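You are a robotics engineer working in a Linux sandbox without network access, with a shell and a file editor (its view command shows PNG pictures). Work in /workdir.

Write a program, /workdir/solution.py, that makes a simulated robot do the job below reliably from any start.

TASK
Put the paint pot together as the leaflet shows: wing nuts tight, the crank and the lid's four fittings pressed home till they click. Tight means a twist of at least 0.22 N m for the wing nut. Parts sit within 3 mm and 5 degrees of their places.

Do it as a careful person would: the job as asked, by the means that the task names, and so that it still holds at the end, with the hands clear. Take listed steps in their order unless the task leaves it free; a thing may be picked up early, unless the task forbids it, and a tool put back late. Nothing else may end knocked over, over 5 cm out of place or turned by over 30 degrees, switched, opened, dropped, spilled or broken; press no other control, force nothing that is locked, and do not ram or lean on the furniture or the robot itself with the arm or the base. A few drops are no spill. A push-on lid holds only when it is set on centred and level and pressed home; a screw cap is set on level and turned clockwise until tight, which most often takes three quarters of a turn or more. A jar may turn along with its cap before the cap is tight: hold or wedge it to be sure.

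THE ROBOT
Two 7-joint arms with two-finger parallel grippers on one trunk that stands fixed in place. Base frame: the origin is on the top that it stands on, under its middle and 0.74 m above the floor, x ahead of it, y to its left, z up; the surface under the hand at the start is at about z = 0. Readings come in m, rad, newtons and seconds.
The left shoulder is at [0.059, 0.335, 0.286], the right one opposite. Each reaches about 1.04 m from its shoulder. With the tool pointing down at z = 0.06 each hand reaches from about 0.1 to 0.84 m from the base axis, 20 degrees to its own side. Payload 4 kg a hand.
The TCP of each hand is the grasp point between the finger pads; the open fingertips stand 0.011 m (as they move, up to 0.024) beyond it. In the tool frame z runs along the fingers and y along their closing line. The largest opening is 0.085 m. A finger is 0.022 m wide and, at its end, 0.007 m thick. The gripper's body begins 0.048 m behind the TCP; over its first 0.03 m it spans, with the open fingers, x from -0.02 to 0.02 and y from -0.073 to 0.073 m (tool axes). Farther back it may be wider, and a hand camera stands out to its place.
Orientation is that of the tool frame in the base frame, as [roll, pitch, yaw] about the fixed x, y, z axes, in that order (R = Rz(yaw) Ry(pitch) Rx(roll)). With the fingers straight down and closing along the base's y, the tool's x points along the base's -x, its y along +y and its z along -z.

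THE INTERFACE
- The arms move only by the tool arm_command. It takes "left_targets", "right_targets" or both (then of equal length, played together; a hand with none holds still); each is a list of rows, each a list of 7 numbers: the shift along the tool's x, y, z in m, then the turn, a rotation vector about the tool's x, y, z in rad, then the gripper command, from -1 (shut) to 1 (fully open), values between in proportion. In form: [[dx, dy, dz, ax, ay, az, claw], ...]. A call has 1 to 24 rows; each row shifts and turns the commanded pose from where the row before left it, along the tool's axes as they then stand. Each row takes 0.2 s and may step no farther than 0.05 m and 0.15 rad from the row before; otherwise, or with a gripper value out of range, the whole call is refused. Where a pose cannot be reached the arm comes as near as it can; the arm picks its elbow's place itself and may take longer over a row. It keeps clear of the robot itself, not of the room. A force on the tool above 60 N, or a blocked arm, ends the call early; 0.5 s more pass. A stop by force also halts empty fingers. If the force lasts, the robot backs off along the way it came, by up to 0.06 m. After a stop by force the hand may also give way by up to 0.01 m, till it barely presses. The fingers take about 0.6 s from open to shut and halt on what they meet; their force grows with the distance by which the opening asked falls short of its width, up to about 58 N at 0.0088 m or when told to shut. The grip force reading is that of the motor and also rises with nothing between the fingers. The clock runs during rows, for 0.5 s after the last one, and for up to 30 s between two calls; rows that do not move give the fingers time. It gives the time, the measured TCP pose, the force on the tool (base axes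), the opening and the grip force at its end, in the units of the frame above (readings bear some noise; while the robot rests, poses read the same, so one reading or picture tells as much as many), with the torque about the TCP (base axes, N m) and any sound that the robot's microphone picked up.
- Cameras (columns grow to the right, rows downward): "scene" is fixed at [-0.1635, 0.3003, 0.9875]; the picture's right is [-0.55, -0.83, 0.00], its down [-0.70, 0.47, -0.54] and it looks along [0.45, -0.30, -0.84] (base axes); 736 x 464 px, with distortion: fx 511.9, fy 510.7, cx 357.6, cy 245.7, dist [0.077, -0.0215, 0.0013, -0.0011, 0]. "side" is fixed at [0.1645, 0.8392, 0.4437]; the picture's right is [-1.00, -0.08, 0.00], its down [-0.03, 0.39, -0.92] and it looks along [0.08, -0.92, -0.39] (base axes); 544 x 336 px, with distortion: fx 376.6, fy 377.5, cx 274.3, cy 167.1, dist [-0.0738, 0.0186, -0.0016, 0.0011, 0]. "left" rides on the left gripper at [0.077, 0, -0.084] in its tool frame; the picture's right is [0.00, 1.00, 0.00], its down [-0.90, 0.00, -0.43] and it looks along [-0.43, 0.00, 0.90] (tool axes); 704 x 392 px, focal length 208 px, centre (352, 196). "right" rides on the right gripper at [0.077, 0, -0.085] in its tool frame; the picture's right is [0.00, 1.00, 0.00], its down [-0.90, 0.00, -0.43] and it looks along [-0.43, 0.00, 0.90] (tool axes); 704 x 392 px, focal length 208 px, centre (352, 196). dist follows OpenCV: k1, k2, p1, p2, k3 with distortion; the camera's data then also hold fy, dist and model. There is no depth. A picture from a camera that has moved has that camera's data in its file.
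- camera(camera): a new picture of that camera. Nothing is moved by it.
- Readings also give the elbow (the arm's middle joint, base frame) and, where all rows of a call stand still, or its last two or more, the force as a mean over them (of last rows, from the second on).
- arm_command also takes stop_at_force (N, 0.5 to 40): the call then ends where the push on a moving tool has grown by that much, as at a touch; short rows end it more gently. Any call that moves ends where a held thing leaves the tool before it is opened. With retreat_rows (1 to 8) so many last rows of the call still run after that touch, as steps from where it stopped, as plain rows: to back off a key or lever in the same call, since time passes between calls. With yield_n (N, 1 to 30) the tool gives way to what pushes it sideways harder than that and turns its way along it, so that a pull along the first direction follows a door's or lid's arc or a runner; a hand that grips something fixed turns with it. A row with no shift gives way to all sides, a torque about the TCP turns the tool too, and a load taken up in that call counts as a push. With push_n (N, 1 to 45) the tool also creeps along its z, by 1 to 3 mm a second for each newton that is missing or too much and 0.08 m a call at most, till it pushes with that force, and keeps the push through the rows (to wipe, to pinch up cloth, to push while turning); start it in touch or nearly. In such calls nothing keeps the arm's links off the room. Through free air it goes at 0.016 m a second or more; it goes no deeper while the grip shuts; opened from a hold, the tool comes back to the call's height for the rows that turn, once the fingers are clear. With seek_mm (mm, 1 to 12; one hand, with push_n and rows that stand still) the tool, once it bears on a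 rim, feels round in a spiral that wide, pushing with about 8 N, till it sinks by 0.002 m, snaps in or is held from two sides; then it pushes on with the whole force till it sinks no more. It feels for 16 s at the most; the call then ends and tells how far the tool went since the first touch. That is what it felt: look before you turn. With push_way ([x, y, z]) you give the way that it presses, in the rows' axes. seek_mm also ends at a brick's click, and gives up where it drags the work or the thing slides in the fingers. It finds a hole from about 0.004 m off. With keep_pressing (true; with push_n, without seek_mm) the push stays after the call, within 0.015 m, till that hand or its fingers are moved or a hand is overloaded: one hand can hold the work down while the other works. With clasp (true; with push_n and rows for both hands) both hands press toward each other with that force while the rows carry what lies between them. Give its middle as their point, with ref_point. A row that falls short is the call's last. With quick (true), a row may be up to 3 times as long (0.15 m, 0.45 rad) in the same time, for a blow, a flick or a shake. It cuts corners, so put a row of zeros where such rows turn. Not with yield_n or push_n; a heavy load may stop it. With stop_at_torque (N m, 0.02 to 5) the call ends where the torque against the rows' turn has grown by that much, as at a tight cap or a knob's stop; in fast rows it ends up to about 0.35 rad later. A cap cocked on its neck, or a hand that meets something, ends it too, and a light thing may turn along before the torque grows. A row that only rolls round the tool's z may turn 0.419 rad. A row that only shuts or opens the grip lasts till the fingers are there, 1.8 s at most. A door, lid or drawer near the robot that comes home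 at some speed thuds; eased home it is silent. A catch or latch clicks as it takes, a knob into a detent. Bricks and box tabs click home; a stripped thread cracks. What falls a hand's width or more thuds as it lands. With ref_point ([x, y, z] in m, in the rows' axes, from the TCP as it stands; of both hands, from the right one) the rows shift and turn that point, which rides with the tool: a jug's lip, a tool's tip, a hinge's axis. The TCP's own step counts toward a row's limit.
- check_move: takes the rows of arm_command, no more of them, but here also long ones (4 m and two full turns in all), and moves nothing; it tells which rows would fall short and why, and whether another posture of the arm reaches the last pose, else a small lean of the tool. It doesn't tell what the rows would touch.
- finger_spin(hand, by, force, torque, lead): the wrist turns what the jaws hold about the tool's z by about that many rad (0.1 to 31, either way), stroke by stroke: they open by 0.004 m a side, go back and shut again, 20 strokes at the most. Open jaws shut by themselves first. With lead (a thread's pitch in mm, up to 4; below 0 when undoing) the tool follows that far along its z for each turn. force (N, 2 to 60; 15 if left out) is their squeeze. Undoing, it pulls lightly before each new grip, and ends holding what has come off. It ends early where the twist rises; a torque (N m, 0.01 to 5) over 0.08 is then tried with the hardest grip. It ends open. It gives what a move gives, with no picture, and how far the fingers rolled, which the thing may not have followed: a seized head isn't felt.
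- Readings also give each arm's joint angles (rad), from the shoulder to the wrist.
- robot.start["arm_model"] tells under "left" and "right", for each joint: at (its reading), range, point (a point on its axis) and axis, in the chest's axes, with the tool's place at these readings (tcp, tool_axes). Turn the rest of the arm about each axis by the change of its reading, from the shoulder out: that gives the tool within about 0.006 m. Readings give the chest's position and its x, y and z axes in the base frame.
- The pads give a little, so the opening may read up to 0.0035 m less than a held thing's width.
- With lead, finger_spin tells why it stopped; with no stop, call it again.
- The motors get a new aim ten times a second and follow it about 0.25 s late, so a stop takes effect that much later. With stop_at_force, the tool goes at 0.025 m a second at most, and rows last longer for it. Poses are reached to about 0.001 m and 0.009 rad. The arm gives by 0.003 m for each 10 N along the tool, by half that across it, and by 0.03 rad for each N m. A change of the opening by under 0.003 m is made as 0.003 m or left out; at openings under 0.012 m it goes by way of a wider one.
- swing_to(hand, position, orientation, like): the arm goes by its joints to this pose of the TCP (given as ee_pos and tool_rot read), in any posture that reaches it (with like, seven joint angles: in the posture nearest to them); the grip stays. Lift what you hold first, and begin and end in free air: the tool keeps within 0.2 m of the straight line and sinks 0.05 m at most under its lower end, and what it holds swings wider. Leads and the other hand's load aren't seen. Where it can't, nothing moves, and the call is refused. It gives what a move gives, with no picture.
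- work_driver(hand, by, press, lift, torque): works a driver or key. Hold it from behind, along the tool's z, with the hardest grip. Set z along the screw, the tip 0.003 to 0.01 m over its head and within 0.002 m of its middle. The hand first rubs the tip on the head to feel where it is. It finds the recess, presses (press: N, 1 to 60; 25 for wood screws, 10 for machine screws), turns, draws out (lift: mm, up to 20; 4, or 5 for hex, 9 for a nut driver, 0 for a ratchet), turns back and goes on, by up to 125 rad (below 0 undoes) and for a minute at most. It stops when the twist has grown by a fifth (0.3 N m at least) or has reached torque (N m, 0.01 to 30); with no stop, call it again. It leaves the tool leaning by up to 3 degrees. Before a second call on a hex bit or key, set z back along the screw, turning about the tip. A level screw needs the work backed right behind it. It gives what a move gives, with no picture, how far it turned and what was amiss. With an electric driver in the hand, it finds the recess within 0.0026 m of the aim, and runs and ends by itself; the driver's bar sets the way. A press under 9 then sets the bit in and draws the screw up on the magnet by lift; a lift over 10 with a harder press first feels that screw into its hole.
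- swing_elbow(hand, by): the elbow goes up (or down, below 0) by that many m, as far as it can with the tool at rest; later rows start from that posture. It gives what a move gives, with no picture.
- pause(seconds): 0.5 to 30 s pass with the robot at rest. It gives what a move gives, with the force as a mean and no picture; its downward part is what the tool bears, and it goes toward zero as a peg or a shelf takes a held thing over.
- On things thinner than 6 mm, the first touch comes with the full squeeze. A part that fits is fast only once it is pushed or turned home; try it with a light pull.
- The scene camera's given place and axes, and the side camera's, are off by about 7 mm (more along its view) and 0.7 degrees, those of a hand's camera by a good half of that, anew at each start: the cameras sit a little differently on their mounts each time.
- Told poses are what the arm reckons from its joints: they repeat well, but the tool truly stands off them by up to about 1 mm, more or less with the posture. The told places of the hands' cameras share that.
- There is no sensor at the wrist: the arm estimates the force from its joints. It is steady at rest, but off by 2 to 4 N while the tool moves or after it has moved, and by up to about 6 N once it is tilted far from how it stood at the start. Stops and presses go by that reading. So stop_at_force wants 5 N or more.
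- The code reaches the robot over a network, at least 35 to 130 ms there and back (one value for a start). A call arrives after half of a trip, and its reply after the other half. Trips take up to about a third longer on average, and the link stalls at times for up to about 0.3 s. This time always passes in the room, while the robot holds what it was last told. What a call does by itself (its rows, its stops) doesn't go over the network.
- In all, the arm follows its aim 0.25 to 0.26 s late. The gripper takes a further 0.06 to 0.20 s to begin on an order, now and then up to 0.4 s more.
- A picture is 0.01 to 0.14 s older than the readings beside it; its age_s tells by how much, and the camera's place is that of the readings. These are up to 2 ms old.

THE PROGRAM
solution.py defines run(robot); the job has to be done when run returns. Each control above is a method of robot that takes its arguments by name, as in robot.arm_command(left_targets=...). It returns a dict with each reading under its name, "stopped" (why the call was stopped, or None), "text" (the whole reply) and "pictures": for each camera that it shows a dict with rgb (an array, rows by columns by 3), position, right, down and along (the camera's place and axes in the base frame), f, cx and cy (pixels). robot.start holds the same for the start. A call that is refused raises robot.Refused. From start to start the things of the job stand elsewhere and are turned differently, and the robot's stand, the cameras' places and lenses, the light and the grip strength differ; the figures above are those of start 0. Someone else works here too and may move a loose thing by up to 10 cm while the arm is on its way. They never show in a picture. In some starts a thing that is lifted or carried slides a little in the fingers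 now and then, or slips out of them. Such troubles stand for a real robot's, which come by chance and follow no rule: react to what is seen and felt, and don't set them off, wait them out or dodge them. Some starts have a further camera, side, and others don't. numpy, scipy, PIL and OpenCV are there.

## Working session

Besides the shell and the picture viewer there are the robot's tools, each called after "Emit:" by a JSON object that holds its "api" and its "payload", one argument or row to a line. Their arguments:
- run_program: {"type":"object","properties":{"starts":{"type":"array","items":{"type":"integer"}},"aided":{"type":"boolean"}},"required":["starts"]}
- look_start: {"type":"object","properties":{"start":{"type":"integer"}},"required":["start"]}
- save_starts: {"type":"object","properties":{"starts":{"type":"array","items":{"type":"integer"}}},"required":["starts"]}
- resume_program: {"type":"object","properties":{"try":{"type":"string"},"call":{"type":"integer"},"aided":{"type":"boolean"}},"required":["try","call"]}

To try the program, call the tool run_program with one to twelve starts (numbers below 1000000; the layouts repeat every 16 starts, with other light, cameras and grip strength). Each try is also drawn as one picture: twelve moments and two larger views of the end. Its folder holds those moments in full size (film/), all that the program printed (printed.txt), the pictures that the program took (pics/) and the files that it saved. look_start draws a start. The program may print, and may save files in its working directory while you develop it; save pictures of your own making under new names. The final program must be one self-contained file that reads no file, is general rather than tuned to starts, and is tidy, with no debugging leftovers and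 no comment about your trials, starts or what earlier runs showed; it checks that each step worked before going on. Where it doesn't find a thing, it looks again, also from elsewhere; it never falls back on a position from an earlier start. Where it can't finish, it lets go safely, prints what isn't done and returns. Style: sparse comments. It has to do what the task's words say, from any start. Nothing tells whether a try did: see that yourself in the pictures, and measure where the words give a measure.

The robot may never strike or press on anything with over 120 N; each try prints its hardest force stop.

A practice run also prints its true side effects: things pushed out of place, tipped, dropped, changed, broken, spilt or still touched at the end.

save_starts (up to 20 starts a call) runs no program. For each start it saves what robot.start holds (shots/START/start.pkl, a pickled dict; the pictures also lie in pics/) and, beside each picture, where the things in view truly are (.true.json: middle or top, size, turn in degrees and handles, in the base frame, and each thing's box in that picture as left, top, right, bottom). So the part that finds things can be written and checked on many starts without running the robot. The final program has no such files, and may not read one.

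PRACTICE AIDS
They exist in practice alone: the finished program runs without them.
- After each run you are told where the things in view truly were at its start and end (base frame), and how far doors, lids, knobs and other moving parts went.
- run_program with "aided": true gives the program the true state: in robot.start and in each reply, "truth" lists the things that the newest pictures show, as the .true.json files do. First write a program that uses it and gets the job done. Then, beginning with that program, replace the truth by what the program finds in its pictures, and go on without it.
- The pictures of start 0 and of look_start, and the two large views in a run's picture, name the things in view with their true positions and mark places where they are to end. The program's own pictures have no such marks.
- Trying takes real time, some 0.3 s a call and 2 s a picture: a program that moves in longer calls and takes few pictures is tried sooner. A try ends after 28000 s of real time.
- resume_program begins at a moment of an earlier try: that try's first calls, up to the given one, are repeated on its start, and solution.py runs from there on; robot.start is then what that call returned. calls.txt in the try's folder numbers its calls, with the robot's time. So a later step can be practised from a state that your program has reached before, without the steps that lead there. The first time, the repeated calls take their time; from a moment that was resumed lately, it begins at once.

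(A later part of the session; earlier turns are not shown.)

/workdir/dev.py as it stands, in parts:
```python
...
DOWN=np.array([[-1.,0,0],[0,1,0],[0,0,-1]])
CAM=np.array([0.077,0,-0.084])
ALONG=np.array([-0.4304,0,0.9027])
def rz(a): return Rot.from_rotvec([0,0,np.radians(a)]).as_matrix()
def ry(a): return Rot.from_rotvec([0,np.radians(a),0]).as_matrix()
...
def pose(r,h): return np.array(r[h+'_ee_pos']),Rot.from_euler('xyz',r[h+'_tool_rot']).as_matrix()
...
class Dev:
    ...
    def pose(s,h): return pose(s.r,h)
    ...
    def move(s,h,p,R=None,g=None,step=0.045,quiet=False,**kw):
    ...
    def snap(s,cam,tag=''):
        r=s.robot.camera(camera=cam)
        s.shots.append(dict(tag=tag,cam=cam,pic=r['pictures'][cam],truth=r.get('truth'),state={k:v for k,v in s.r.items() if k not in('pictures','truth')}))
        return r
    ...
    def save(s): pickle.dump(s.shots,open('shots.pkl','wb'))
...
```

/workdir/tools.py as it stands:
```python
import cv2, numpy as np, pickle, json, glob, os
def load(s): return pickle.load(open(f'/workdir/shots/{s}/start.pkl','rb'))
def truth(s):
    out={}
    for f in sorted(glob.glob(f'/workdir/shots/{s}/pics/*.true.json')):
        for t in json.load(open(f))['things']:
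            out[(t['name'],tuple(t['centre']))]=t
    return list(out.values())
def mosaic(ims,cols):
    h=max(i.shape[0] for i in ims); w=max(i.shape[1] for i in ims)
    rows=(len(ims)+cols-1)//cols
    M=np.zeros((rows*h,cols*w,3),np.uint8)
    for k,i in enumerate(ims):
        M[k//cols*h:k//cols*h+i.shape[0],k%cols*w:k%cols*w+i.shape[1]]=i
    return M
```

Emit:
{"api": "run_program", "payload": {
  "starts": [0],
  "aided": true
}}

```text
start 0: the program ran to its end; ended at 18 s after 20 calls; force stops 0; side effects: none; picture: runs/003_start0/film.png
truly, at the start (base frame, m): pot liner middle [0.455, -0.345, 0.061], turned -90.0 degrees; paint stirrer middle [0.161, -0.068, 0.077], turned -130.0 degrees; lid gasket middle [0.3, -0.475, 0.025], turned -90.0 degrees; pot lid middle [0.43, 0.085, 0.04], turned -90.0 degrees; nylon washer middle [0.245, 0.005, 0.023], turned -90.0 degrees; nylon washer middle [0.245, 0.06, 0.023], turned -90.0 degrees; nylon washer middle [0.245, 0.115, 0.023], turned -90.0 degrees; wing nut middle [0.292, -0.316, 0.02], turned -177.0 degrees; wing nut middle [0.161, -0.249, 0.008], turned -161.0 degrees; wing nut middle [0.168, 0.13, 0.008], turned -146.0 degrees; pressure gauge middle [0.183, 0.186, 0.02], turned -109.0 degrees; relief valve middle [0.227, 0.278, 0.02], turned 128.0 degrees; air coupler middle [0.365, 0.355, 0.009], turned 57.0 degrees; pickup tube middle [0.455, -0.485, 0.072], turned -90.0 degrees; stirrer crank middle [0.485, 0.308, 0.021], turned 110.0 degrees; paint pot middle [0.37, -0.145, 0.078], turned -90.0 degrees
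truly, at the end (base frame, m): pot liner middle [0.455, -0.345, 0.061], turned -90.0 degrees; paint stirrer middle [0.161, -0.068, 0.077], turned -130.0 degrees; lid gasket middle [0.3, -0.475, 0.025], turned -90.0 degrees; pot lid middle [0.43, 0.085, 0.04], turned -90.0 degrees; nylon washer middle [0.245, 0.005, 0.023], turned -90.0 degrees; nylon washer middle [0.245, 0.06, 0.023], turned -90.0 degrees; nylon washer middle [0.245, 0.115, 0.023], turned -90.0 degrees; wing nut middle [0.29, -0.316, 0.02], turned -177.0 degrees; wing nut middle [0.161, -0.249, 0.008], turned -161.0 degrees; wing nut middle [0.168, 0.13, 0.008], turned -146.0 degrees; pressure gauge middle [0.183, 0.186, 0.02], turned -109.0 degrees; relief valve middle [0.225, 0.276, 0.02], turned -156.0 degrees; air coupler middle [0.365, 0.355, 0.009], turned 57.0 degrees; pickup tube middle [0.455, -0.485, 0.072], turned -90.0 degrees; stirrer crank middle [0.485, 0.308, 0.021], turned 110.0 degrees; paint pot middle [0.37, -0.145, 0.078], turned -90.0 degrees
[{'name': 'pot liner', 'centre': [0.455, -0.345, 0.061], 'size': [0.11, 0.11, 0.097], 'yaw': -90.0, 'tilt': 0, 'foot_top_z': [0.012, 0.109]}, {'name': 'paint stirrer', 'centre': [0.161, -0.068, 0.077], 'size': [0.06, 0.058, 0.154], 'yaw': -130.0, 'tilt': 0, 'foot_top_z': [0.0, 0.154]}]
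left at [0.3498 0.3501 0.3399] err [-0.2  0.1 -0.1] [-0.02 -0.11  0.09] None 3.7 F [-1.8, -0.5, -0.7] gap 0.0853
right at [ 0.7069 -0.0249  0.2729] err [-0.4  0.1  1.1] [0.02 0.12 0.05] None 6.1 F [-0.3, -1.6, 1.8] gap 0.0853
right at [ 0.7067 -0.1454  0.2705] err [-0.6 -0.4 -1.2] [ 0.07 -0.11  0.15] None 7.3 F [0.2, 0.6, 1.8] gap 0.0853
right at [ 0.7074 -0.2652  0.2729] err [ 0.1 -0.2  1.1] [ 0.03 -0.11  0.11] None 8.7 F [-2.0, 0.5, 1.5] gap 0.0853
right at [ 0.6587 -0.2642  0.2109] err [-1.5  0.8  3.8] [ 0.24 -0.51 -0.4 ] None 9.8 F [-2.9, -0.3, 7.4] gap 0.086
right at [ 0.6603 -0.1471  0.2023] err [ 0.1 -2.1 -4.8] [-0.47  0.52 -0.18] None 11.0 F [-2.3, -3.2, 4.1] gap 0.0856
right at [ 0.6597 -0.0242  0.2077] err [-0.5  0.8  0.6] [-0.16  0.18 -0.22] None 12.2 F [-1.4, -1.4, 3.9] gap 0.0856
right at [ 0.589  -0.0235  0.1158] err [ 0.6  1.5 -1.3] [ 0.36 -0.17  0.34] None 13.4 F [1.0, -0.1, 1.9] gap 0.0853
right at [ 0.5885 -0.1464  0.1178] err [ 0.1 -1.4  0.7] [0.14 0.   0.43] None 14.7 F [-0.1, 0.1, 1.1] gap 0.0853
right at [ 0.5879 -0.264   0.1173] err [-0.5  1.   0.2] [ 0.09  0.12 -0.  ] None 15.9 F [1.1, 0.4, 0.1] gap 0.0853
right at [ 0.4508 -0.1987  0.2994] err [ 0.8  1.3 -0.6] [-0.38 -0.11 -0.26] None 17.7 F [0.6, -0.3, 0.9] gap 0.0853
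```

```bash
cd /workdir; ls runs/003_start0; python3 -c "
from tools import *
S=pickle.load(open('runs/003_start0/shots.pkl','rb'))
n=np.array([-0.808,0,0.589]); up=np.array([0.589,0,0.808]); c=np.array([0.652,-0.145,0.145])
ims=[]
for s in S:
    p=s['pic']; 
    ims.append(p['rgb'][::-1,::-1,::-1][130:,100:600])
cv2.imwrite('tmp/a.png',cv2.resize(mosaic([ims[i] for i in (0,1,2,5,4,3,6,7,8)],3),None,fx=1.25,fy=1.25,interpolation=cv2.INTER_CUBIC))
"
```

```text
calls.txt
film
film.png
pics
printed.txt
shots.pkl
solution.py
```

View /workdir/tmp/a.png

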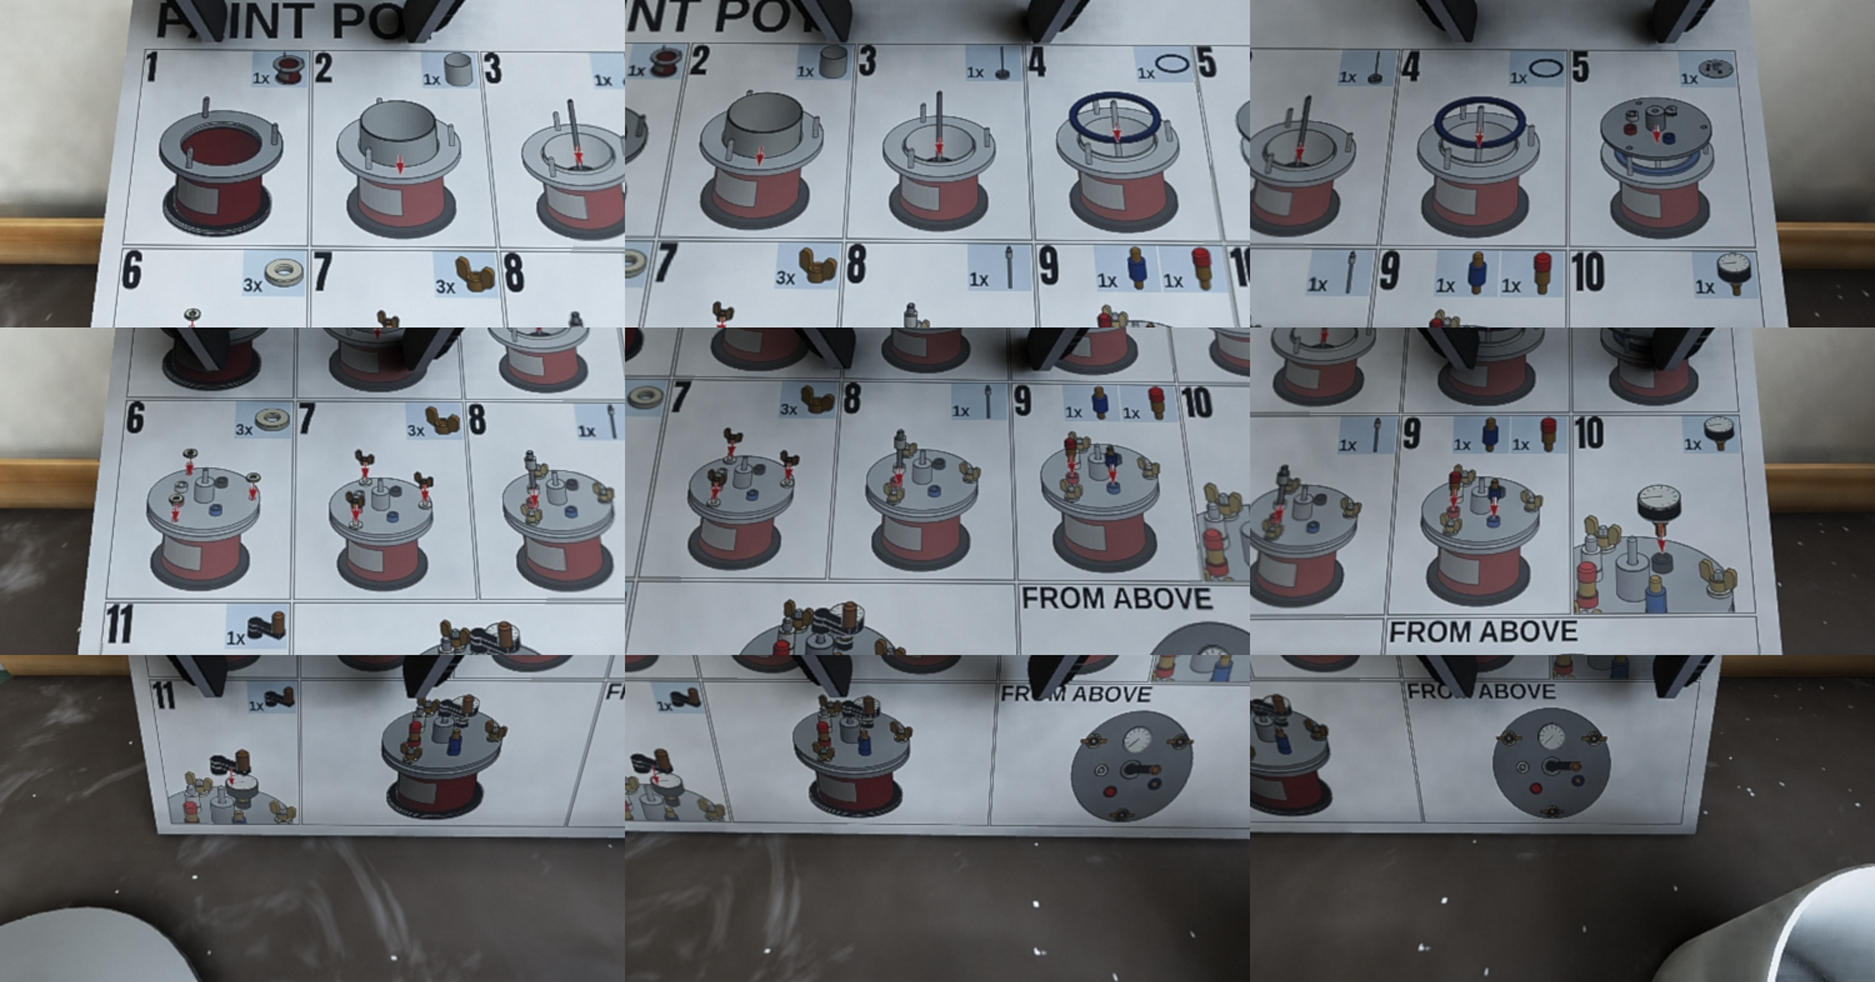

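```bash
cd /workdir; cat > solution.py <<'E'
import sys; sys.path.insert(0,'/workdir')
from dev import *
def run(robot):
    d=Dev(robot)
    def cur(name,near):
        r=d.r if 'truth' in d.r else robot.start
        l=[t for t in robot.start['truth'] if t['name']==name]
        return np.array(min(l,key=lambda t:np.linalg.norm(np.array(t['centre'][:2])-near))['centre'])
    def orbit(h,name,c,top,yaws,tilts=(0,)):
        c=np.array(c)
        for k,y in enumerate(yaws):
            for t in tilts:
                R=rz(y)@ry(t)@DOWN
                # target seen at about the picture's middle, the fingertips 15 mm over top
                dist=0.125
                while True:
                    p=c-R@ALONG*dist-R@CAM
                    if p[2]-0.015>top+0.012: break
                    dist+=0.005
                if k==0 and t==tilts[0]: d.move(h,[p[0],p[1],max(0.22,p[2])],R,quiet=True)
                d.move(h,p,R,quiet=True); d.snap(h,name)
        p,R=d.pose(h); d.move(h,[p[0],p[1],0.24],R,quiet=True)
    d.move('right',(0.35,-0.35,0.34),DOWN)
    orbit('left','crank',(0.485,0.308,0.021),0.035,(0,-70,-140,70),(0,))
    orbit('left','coupler',(0.365,0.355,0.009),0.035,(70,0,-70,-140),(0,))
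    orbit('left','gauge',(0.183,0.186,0.025),0.045,(-140,-70,0),(0,))
    orbit('left','valve',(0.227,0.278,0.02),0.035,(0,-70,-140),(0,))
    orbit('left','nut',(0.168,0.13,0.008),0.045,(-140,-70,0),(0,))
    orbit('left','washer',(0.245,0.06,0.023),0.035,(0,-70),(0,-25))
    orbit('left','lid',(0.43,0.085,0.03),0.06,(0,-70,-140),(0,-25))
    d.move('left',(0.35,0.35,0.34),DOWN)
    orbit('right','stirrer',(0.161,-0.068,0.15),0.155,(60,120,180),(0,25))
    orbit('right','pot',(0.37,-0.145,0.12),0.145,(120,60,0),(0,))
    orbit('right','liner',(0.455,-0.345,0.10),0.145,(0,),(0,25))
    orbit('right','tube',(0.455,-0.485,0.11),0.135,(0,60),(0,-25))
    orbit('right','gasket',(0.3,-0.475,0.025),0.04,(60,),(0,))
    orbit('right','nut',(0.292,-0.316,0.02),0.04,(60,0),(0,))
    d.save()
E
```

```text
(no output)
```

Emit:
{"api": "run_program", "payload": {
  "starts": [0],
  "aided": true
}}

```text
start 0: the program ran to its end; ended at 131 s after 118 calls; force stops 0; side effects: none; picture: runs/004_start0/film.png
truly, at the start (base frame, m): pot liner middle [0.455, -0.345, 0.061], turned -90.0 degrees; paint stirrer middle [0.161, -0.068, 0.077], turned -130.0 degrees; lid gasket middle [0.3, -0.475, 0.025], turned -90.0 degrees; pot lid middle [0.43, 0.085, 0.04], turned -90.0 degrees; nylon washer middle [0.245, 0.005, 0.023], turned -90.0 degrees; nylon washer middle [0.245, 0.06, 0.023], turned -90.0 degrees; nylon washer middle [0.245, 0.115, 0.023], turned -90.0 degrees; wing nut middle [0.292, -0.316, 0.02], turned -177.0 degrees; wing nut middle [0.161, -0.249, 0.008], turned -161.0 degrees; wing nut middle [0.168, 0.13, 0.008], turned -146.0 degrees; pressure gauge middle [0.183, 0.186, 0.02], turned -109.0 degrees; relief valve middle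 [0.227, 0.278, 0.02], turned 128.0 degrees; air coupler middle [0.365, 0.355, 0.009], turned 57.0 degrees; pickup tube middle [0.455, -0.485, 0.072], turned -90.0 degrees; stirrer crank middle [0.485, 0.308, 0.021], turned 110.0 degrees; paint pot middle [0.37, -0.145, 0.078], turned -90.0 degrees
truly, at the end (base frame, m): pot liner middle [0.455, -0.345, 0.061], turned -90.0 degrees; paint stirrer middle [0.161, -0.068, 0.077], turned -130.0 degrees; lid gasket middle [0.3, -0.475, 0.025], turned -90.0 degrees; pot lid middle [0.43, 0.085, 0.04], turned -90.0 degrees; nylon washer middle [0.245, 0.005, 0.023], turned -90.0 degrees; nylon washer middle [0.245, 0.06, 0.023], turned -90.0 degrees; nylon washer middle [0.245, 0.115, 0.023], turned -90.0 degrees; wing nut middle [0.292, -0.316, 0.02], turned -177.0 degrees; wing nut middle [0.161, -0.249, 0.008], turned -161.0 degrees; wing nut middle [0.168, 0.13, 0.008], turned -146.0 degrees; pressure gauge middle [0.183, 0.186, 0.02], turned -109.0 degrees; relief valve middle [0.227, 0.278, 0.02], turned 128.0 degrees; air coupler middle [0.365, 0.355, 0.009], turned 57.0 degrees; pickup tube middle [0.455, -0.485, 0.072], turned -90.0 degrees; stirrer crank middle [0.485, 0.308, 0.021], turned 110.0 degrees; paint pot middle [0.37, -0.145, 0.078], turned -90.0 degrees
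[ 7.9 -3.3 -0.1] [-0.19 -0.15 56.37] None 25.1 F [1.3, 0.9, -1.3] gap 0.0853
left at [0.3644 0.3433 0.196 ] err [ -0.6  -1.8 -44. ] [0.11 0.01 0.11] None 26.5 F [-0.9, 1.0, -1.5] gap 0.0853
left at [0.174  0.1772 0.1126] err [ 0.5 -0.8 36.2] [0.29 0.24 0.16] None 30.7 F [0.7, 1.3, -1.8] gap 0.0853
left at [0.1799 0.1747 0.1015] err [-7.4  0.4 25.1] [  0.14   0.38 -46.57] None 32.2 F [0.2, 2.9, -0.9] gap 0.0853
left at [0.1854 0.1762 0.0954] err [-10.   -9.8  19. ] [ -0.19   0.99 -81.67] None 33.8 F [0.2, 2.2, -0.2] gap 0.0853
left at [0.2451 0.2775 0.1116] err [ 1.4 -0.5 49.2] [0.09 0.11 0.21] None 39.3 F [0.1, 1.6, -1.1] gap 0.0853
left at [0.2458 0.2752 0.1069] err [13.1 12.9 44.5] [ 0.23  0.13 62.12] None 40.3 F [0.8, 2.2, -2.6] gap 0.0853
left at [0.2445 0.2743 0.1042] err [30.3  7.1 41.8] [  0.8   -0.11 120.48] None 41.3 F [0.7, 1.5, -0.4] gap 0.0853
left at [0.4237 0.0951 0.0893] err [-0.1 15.3 -1.1] [-17.44   4.27  46.51] None 75.1 F [2.2, 1.6, -1.0] gap 0.0853
left at [0.4241 0.095  0.0891] err [-19.8  -1.7   0.9] [ 5.88 -6.84 47.59] None 76.1 F [0.8, 1.4, -0.5] gap 0.0853
left at [0.3507 0.3502 0.3399] err [ 0.7  0.2 -0.1] [-0.32  0.23 -0.09] None 80.7 F [-0.4, 0.9, -2.1] gap 0.0853
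right at [ 0.1398 -0.0625  0.184 ] err [-0.2  5.5  0.6] [ -3.02  -5.47 -14.2 ] None 92.7 F [1.6, -0.1, 0.0] gap 0.0853
right at [ 0.1276 -0.0688  0.2068] err [ -0.8  -0.9 -33.2] [0.05 0.   0.02] None 94.9 F [1.1, -0.6, -0.7] gap 0.0853
right at [ 0.1874 -0.0877  0.2087] err [-177.5   48.4  -11.3] [ -9.46 -16.99  43.42] None 96.1 F [-1.1, -0.1, 0.7] gap 0.0853
right at [ 0.2053 -0.0928  0.2046] err [-159.6   43.3   28.7] [ -8.41 -15.27  38.52] None 96.8 F [0.1, 1.2, 0.7] gap 0.0853
right at [ 0.454  -0.481   0.1673] err [-6.1 -4.9  1.4] [  3.8   -6.43 -16.05] stopped in row 8 (right hand): the arm was blocked; the commanded pose is now the measured one 117.8 F [0.3, -1.1, 0.6] gap 0.0853
right at [ 0.4538 -0.49    0.1782] err [ 6.   7.4 13.2] [-17.08   7.96 -17.14] stopped in row 1 (right hand): the arm was blocked (upper arm on something outside); the commanded pose is now the measured one 118.7 F [0.2, -0.7, 0.1] gap 0.0853
right at [ 0.4533 -0.4888  0.2294] err [ -0.5   1.2 -10.6] [0. 0. 0.] None 119.8 F [0.6, 0.7, 0.4] gap 0.0853
right at [ 0.3121 -0.4603  0.1321] err [ 3.7  0.2 64.7] [-1.78 -0.35  1.01] stopped in row 4 (right hand): the arm was blocked (upper arm on something outside); the commanded pose is now the measured one 122.6 F [0.6, -1.3, 0.2] gap 0.0853
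```

```bash
cd /workdir; cat runs/004_start0/printed.txt; python3 -c "
from tools import *
S=pickle.load(open('runs/004_start0/shots.pkl','rb'))
for i,s in enumerate(S):
    h=s['cam']; print(i,s['tag'],s['state'][h+'_ee_pos'],s['state'][h+'_joint angles'],s['state'][h+'_elbow'], s['state'].get(h+\" joints allow a turn about the tool's z of\"))
print(S[0]['state'].keys())
"
```

```text
right at [ 0.3499 -0.3497  0.34  ] err [-0.1  0.3  0. ] [0.09 0.   0.03] None 3.8 F [0.6, 0.4, 0.4] gap 0.0853
left at [0.4906 0.293  0.0634] err [18.4 -4.2  0. ] [-0.12  0.26 71.9 ] None 10.6 F [0.4, 2.6, -0.8] gap 0.0853
left at [0.365  0.3451 0.0648] err [ 7.9 -3.3 -0.1] [-0.19 -0.15 56.37] None 25.1 F [1.3, 0.9, -1.3] gap 0.0853
left at [0.3644 0.3433 0.196 ] err [ -0.6  -1.8 -44. ] [0.11 0.01 0.11] None 26.5 F [-0.9, 1.0, -1.5] gap 0.0853
left at [0.174  0.1772 0.1126] err [ 0.5 -0.8 36.2] [0.29 0.24 0.16] None 30.7 F [0.7, 1.3, -1.8] gap 0.0853
left at [0.1799 0.1747 0.1015] err [-7.4  0.4 25.1] [  0.14   0.38 -46.57] None 32.2 F [0.2, 2.9, -0.9] gap 0.0853
left at [0.1854 0.1762 0.0954] err [-10.   -9.8  19. ] [ -0.19   0.99 -81.67] None 33.8 F [0.2, 2.2, -0.2] gap 0.0853
left at [0.2451 0.2775 0.1116] err [ 1.4 -0.5 49.2] [0.09 0.11 0.21] None 39.3 F [0.1, 1.6, -1.1] gap 0.0853
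left at [0.2458 0.2752 0.1069] err [13.1 12.9 44.5] [ 0.23  0.13 62.12] None 40.3 F [0.8, 2.2, -2.6] gap 0.0853
left at [0.2445 0.2743 0.1042] err [30.3  7.1 41.8] [  0.8   -0.11 120.48] None 41.3 F [0.7, 1.5, -0.4] gap 0.0853
left at [0.4237 0.0951 0.0893] err [-0.1 15.3 -1.1] [-17.44   4.27  46.51] None 75.1 F [2.2, 1.6, -1.0] gap 0.0853
left at [0.4241 0.095  0.0891] err [-19.8  -1.7   0.9] [ 5.88 -6.84 47.59] None 76.1 F [0.8, 1.4, -0.5] gap 0.0853
left at [0.3507 0.3502 0.3399] err [ 0.7  0.2 -0.1] [-0.32  0.23 -0.09] None 80.7 F [-0.4, 0.9, -2.1] gap 0.0853
right at [ 0.1398 -0.0625  0.184 ] err [-0.2  5.5  0.6] [ -3.02  -5.47 -14.2 ] None 92.7 F [1.6, -0.1, 0.0] gap 0.0853
right at [ 0.1276 -0.0688  0.2068] err [ -0.8  -0.9 -33.2] [0.05 0.   0.02] None 94.9 F [1.1, -0.6, -0.7] gap 0.0853
right at [ 0.1874 -0.0877  0.2087] err [-177.5   48.4  -11.3] [ -9.46 -16.99  43.42] None 96.1 F [-1.1, -0.1, 0.7] gap 0.0853
right at [ 0.2053 -0.0928  0.2046] err [-159.6   43.3   28.7] [ -8.41 -15.27  38.52] None 96.8 F [0.1, 1.2, 0.7] gap 0.0853
right at [ 0.454  -0.481   0.1673] err [-6.1 -4.9  1.4] [  3.8   -6.43 -16.05] stopped in row 8 (right hand): the arm was blocked; the commanded pose is now the measured one 117.8 F [0.3, -1.1, 0.6] gap 0.0853
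right at [ 0.4538 -0.49    0.1782] err [ 6.   7.4 13.2] [-17.08   7.96 -17.14] stopped in row 1 (right hand): the arm was blocked (upper arm on something outside); the commanded pose is now the measured one 118.7 F [0.2, -0.7, 0.1] gap 0.0853
right at [ 0.4533 -0.4888  0.2294] err [ -0.5   1.2 -10.6] [0. 0. 0.] None 119.8 F [0.6, 0.7, 0.4] gap 0.0853
right at [ 0.3121 -0.4603  0.1321] err [ 3.7  0.2 64.7] [-1.78 -0.35  1.01] stopped in row 4 (right hand): the arm was blocked (upper arm on something outside); the commanded pose is now the measured one 122.6 F [0.6, -1.3, 0.2] gap 0.0853
0 crank [0.5026, 0.3079, 0.0636] [-0.202, 0.682, -0.372, 1.834, 0.368, 0.693, 2.759] [0.317, 0.3879, 0.6139] [1.047, -6.283]
1 crank [0.4909, 0.2935, 0.0633] [-0.599, 1.614, -1.873, 1.857, 1.525, 1.871, 3.063] [0.4, 0.5789, 0.2732] [0.0, -6.283]
2 crank [0.4906, 0.293, 0.0634] [-0.569, 1.686, -1.96, 1.859, 1.573, 1.974, 3.065] [0.4047, 0.5669, 0.243] [0.0, -6.109]
3 crank [0.4892, 0.3236, 0.0633] [-0.721, 1.388, -1.62, 1.871, 1.386, 1.564, 0.763] [0.3619, 0.611, 0.3688] [2.269, -5.934]
4 coupler [0.3675, 0.3645, 0.064] [-0.951, 1.314, -1.651, 2.25, 1.318, 1.471, 0.63] [0.286, 0.6671, 0.3989] [2.443, -6.283]
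5 coupler [0.3758, 0.3549, 0.0657] [-0.892, 1.429, -1.752, 2.227, 1.346, 1.628, 1.785] [0.3109, 0.6609, 0.351] [1.396, -6.283]
6 coupler [0.3681, 0.3458, 0.0651] [-0.836, 1.543, -1.864, 2.253, 1.358, 1.775, 2.92] [0.3319, 0.651, 0.304] [0.175, -6.283]
7 coupler [0.365, 0.3451, 0.0648] [-0.74, 1.733, -2.065, 2.271, 1.372, 2.049, 3.063] [0.3571, 0.6221, 0.2242] [0.0, -6.283]
8 gauge [0.174, 0.1772, 0.1126] [-0.017, 1.079, -1.878, 2.527, 1.035, 1.337, 3.061] [0.4279, 0.35, 0.4902] [0.175, -6.283]
9 gauge [0.1799, 0.1747, 0.1015] [-0.105, 0.705, -1.506, 2.531, 1.004, 0.867, 2.997] [0.325, 0.3691, 0.61] [0.524, -6.283]
10 gauge [0.1854, 0.1762, 0.0954] [-0.106, 0.764, -1.506, 2.527, 1.047, 0.908, 2.363] [0.344, 0.3719, 0.5941] [1.047, -6.109]
11 valve [0.2451, 0.2775, 0.1116] [-0.794, 0.616, -1.513, 2.527, 0.911, 0.817, 1.707] [0.2178, 0.5079, 0.633] [1.92, -5.411]
12 valve [0.2458, 0.2752, 0.1069] [-0.757, 0.654, -1.51, 2.531, 0.956, 0.838, 1.78] [0.2349, 0.511, 0.6239] [1.745, -5.585]
13 valve [0.2445, 0.2743, 0.1042] [-0.733, 0.682, -1.515, 2.532, 0.977, 0.86, 1.941] [0.246, 0.5131, 0.616] [1.571, -5.76]
14 nut [0.1638, 0.1257, 0.0725] [0.257, 1.34, -1.813, 2.487, 1.239, 1.527, 2.817] [0.4579, 0.2388, 0.3877] [0.349, -6.283]
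15 nut [0.1703, 0.1245, 0.0733] [0.199, 1.173, -1.672, 2.475, 1.244, 1.326, 1.712] [0.4399, 0.2661, 0.455] [1.571, -6.283]
16 nut [0.174, 0.1297, 0.0734] [0.143, 0.986, -1.518, 2.484, 1.225, 1.086, 0.611] [0.4049, 0.292, 0.523] [2.793, -5.934]
17 washer [0.2626, 0.0591, 0.0663] [0.101, 1.155, -1.485, 2.168, 1.269, 1.276, 0.937] [0.4419, 0.303, 0.4612] [2.269, -6.283]
18 washer [0.2508, 0.0592, 0.0619] [0.557, 1.019, -1.264, 2.377, 1.51, 1.398, 0.3] [0.3671, 0.151, 0.512] [2.793, -3.316]
19 washer [0.2506, 0.0446, 0.0654] [0.15, 1.215, -1.531, 2.145, 1.285, 1.34, 2.105] [0.4491, 0.2819, 0.438] [1.047, -6.283]
20 washer [0.2477, 0.053, 0.0629] [0.007, 1.166, -1.504, 2.532, 1.787, 1.122, 1.719] [0.4439, 0.3389, 0.457] [1.571, -4.712]
21 lid [0.4383, 0.0838, 0.0915] [-0.11, 1.025, -1.257, 1.772, 1.061, 1.197, 1.669] [0.4131, 0.3789, 0.5099] [1.571, -6.283]
22 lid [0.4122, 0.086, 0.0882] [0.152, 0.761, -0.997, 2.196, 1.525, 0.953, 0.946] [0.344, 0.2951, 0.5939] [2.094, -4.014]
23 lid [0.4325, 0.0768, 0.0897] [-0.124, 1.169, -1.438, 1.777, 1.197, 1.363, 2.786] [0.4411, 0.3879, 0.4559] [0.349, -6.283]
24 lid [0.4231, 0.1022, 0.0893] [-0.506, 1.248, -1.553, 2.183, 1.534, 0.988, 2.628] [0.4022, 0.532, 0.4261] [0.349, -6.283]
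25 lid [0.4237, 0.0951, 0.0893] [-0.319, 1.625, -1.944, 2.035, 1.545, 1.639, 3.06] [0.455, 0.475, 0.2689] [0.0, -6.109]
26 lid [0.4241, 0.095, 0.0891] [-0.239, 1.766, -2.115, 2.03, 1.613, 1.855, 3.054] [0.459, 0.4419, 0.2089] [0.0, -6.109]
27 stirrer [0.1713, -0.0489, 0.1834] [1.368, 0.157, 0.208, 2.142, -0.049, 0.848, 3.061] [0.0789, -0.2661, 0.7009] [6.283, 0.0]
28 stirrer [0.177, -0.04, 0.186] [1.15, 0.478, 0.005, 1.752, -0.04, 1.344, 3.06] [0.144, -0.1549, 0.6591] [4.712, -1.222]
29 stirrer [0.1504, -0.0496, 0.1832] [0.215, 0.696, -1.59, 2.128, 0.768, 1.162, 3.063] [0.321, -0.285, 0.613] [6.283, -0.698]
30 stirrer [0.1441, -0.0389, 0.1863] [0.738, 0.862, -1.365, 1.847, 0.778, 1.66, 2.854] [0.3, -0.1251, 0.5639] [6.283, -0.524]
31 stirrer [0.1398, -0.0625, 0.184] [0.649, 1.384, -2.183, 2.145, 0.997, 2.051, 3.058] [0.3979, -0.093, 0.3691] [6.283, 0.0]
32 stirrer [0.1284, -0.0679, 0.1863] [0.897, 1.166, -1.943, 2.246, 0.99, 2.018, 3.053] [0.3109, -0.0389, 0.4569] [6.283, 0.0]
33 pot [0.2053, -0.0928, 0.2046] [0.494, 1.218, -2.124, 2.213, 0.986, 2.056, 3.056] [0.413, -0.1571, 0.4358] [6.283, 0.0]
34 pot [0.376, -0.1366, 0.176] [-0.262, 1.199, -1.848, 1.929, 1.124, 1.681, 2.436] [0.4329, -0.4438, 0.4441] [6.283, -0.698]
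35 pot [0.3801, -0.1451, 0.1765] [-0.326, 1.042, -1.696, 1.927, 1.033, 1.501, 1.531] [0.3969, -0.4569, 0.504] [5.585, -1.745]
36 liner [0.4561, -0.3459, 0.1744] [-0.833, 1.162, -1.766, 1.85, 1.124, 1.632, 2.07] [0.3091, -0.6229, 0.4591] [6.283, -1.047]
37 liner [0.4878, -0.3448, 0.1761] [-0.574, 1.18, -1.447, 1.29, 0.867, 1.897, 2.402] [0.3789, -0.5489, 0.452] [6.283, -0.698]
38 tube [0.4638, -0.4856, 0.1668] [-1.126, 0.969, -1.463, 1.744, 0.986, 1.384, 2.613] [0.1981, -0.6449, 0.529] [6.283, -0.524]
39 tube [0.4406, -0.4851, 0.166] [-1.504, 0.934, -1.63, 2.211, 1.333, 0.915, 2.351] [0.07, -0.664, 0.541] [6.283, -0.698]
40 tube [0.454, -0.481, 0.1673] [-1.112, 1.457, -2.061, 1.874, 1.354, 1.88, 3.079] [0.2309, -0.711, 0.3392] [6.283, 0.0]
41 tube [0.4538, -0.49, 0.1782] [-1.112, 1.459, -2.103, 1.873, 1.374, 1.925, 3.081] [0.2321, -0.7109, 0.338] [6.283, 0.0]
42 gasket [0.3121, -0.4603, 0.1321] [-1.21, 1.449, -2.086, 2.267, 1.15, 1.897, 3.054] [0.1929, -0.725, 0.343] [6.283, 0.0]
43 nut [0.2982, -0.3042, 0.0707] [-0.744, 1.328, -1.777, 2.456, 1.255, 1.508, 2.457] [0.3509, -0.6152, 0.3929] [6.283, -0.698]
44 nut [0.3045, -0.3161, 0.072] [-0.829, 1.185, -1.658, 2.443, 1.255, 1.33, 1.546] [0.3131, -0.624, 0.4499] [6.283, -1.745]
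dict_keys(['stopped', 'text', 't', 'left_ee_pos', 'left_tool_rot', 'left_force', 'left_torque', 'left_finger_gap', 'left_grasp_force', 'left_joint angles', 'left_elbow', 'right_ee_pos', 'right_tool_rot', 'right_force', 'right_torque', 'right_finger_gap', 'right_grasp_force', 'right_joint angles', 'right_elbow', "left joints allow a turn about the tool's z of", 'chest position', 'chest axes'])
```

View /workdir/runs/004_start0/film.png

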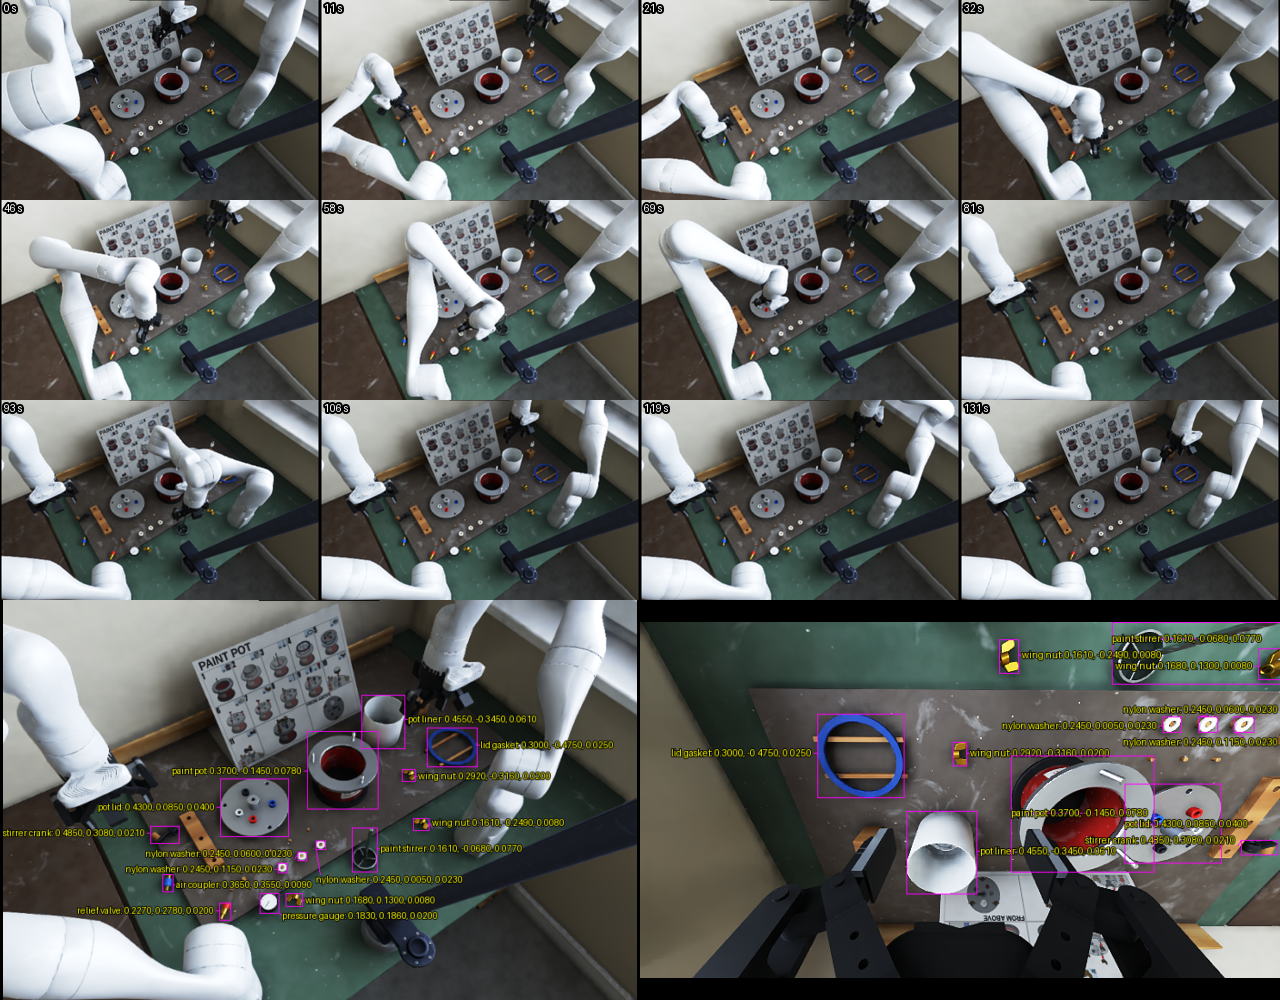

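```bash
cd /workdir; cat >> tools.py <<'E'
def proj(p,X):
    X=np.atleast_2d(X)-np.array(p['position'])
    z=X@np.array(p['along'])
    return np.stack([p['cx']+p['f']*(X@np.array(p['right']))/z,p['cy']+p['f']*(X@np.array(p['down']))/z],1)
def crop(p,X,half=60,scale=4,flip=True,label=None):
    u=proj(p,X)[0]
    M=np.array([[scale,0,half*scale-u[0]*scale],[0,scale,half*scale-u[1]*scale]],float)
    im=cv2.warpAffine(p['rgb'][:,:,::-1],M,(2*half*scale,2*half*scale),flags=cv2.INTER_CUBIC)
    if flip: im=im[::-1,::-1].copy()
    if label is not None: cv2.putText(im,str(label),(5,20),0,0.7,(0,255,255),2)
    return im
E
python3 -c "
from tools import *
S=pickle.load(open('runs/004_start0/shots.pkl','rb'))
C=dict(crank=(0.485,0.308,0.021),coupler=(0.365,0.355,0.009),gauge=(0.183,0.186,0.025),valve=(0.227,0.278,0.02),nut=(0.168,0.13,0.008),washer=(0.245,0.06,0.023))
ims=[crop(S[i]['pic'],C[S[i]['tag']],58,4,label=i) for i in (0,1,2,3,4,5,6,8,10,11,13,14,15,16,17,18)]
cv2.imwrite('tmp/a.png',mosaic(ims,4))
ims=[S[i]['pic']['rgb'][::-1,::-1,::-1] for i in (21,22,27,28,35,36,38,39,41,42)]
cv2.imwrite('tmp/b.png',mosaic(ims,2))
"
```

```text
(no output)
```

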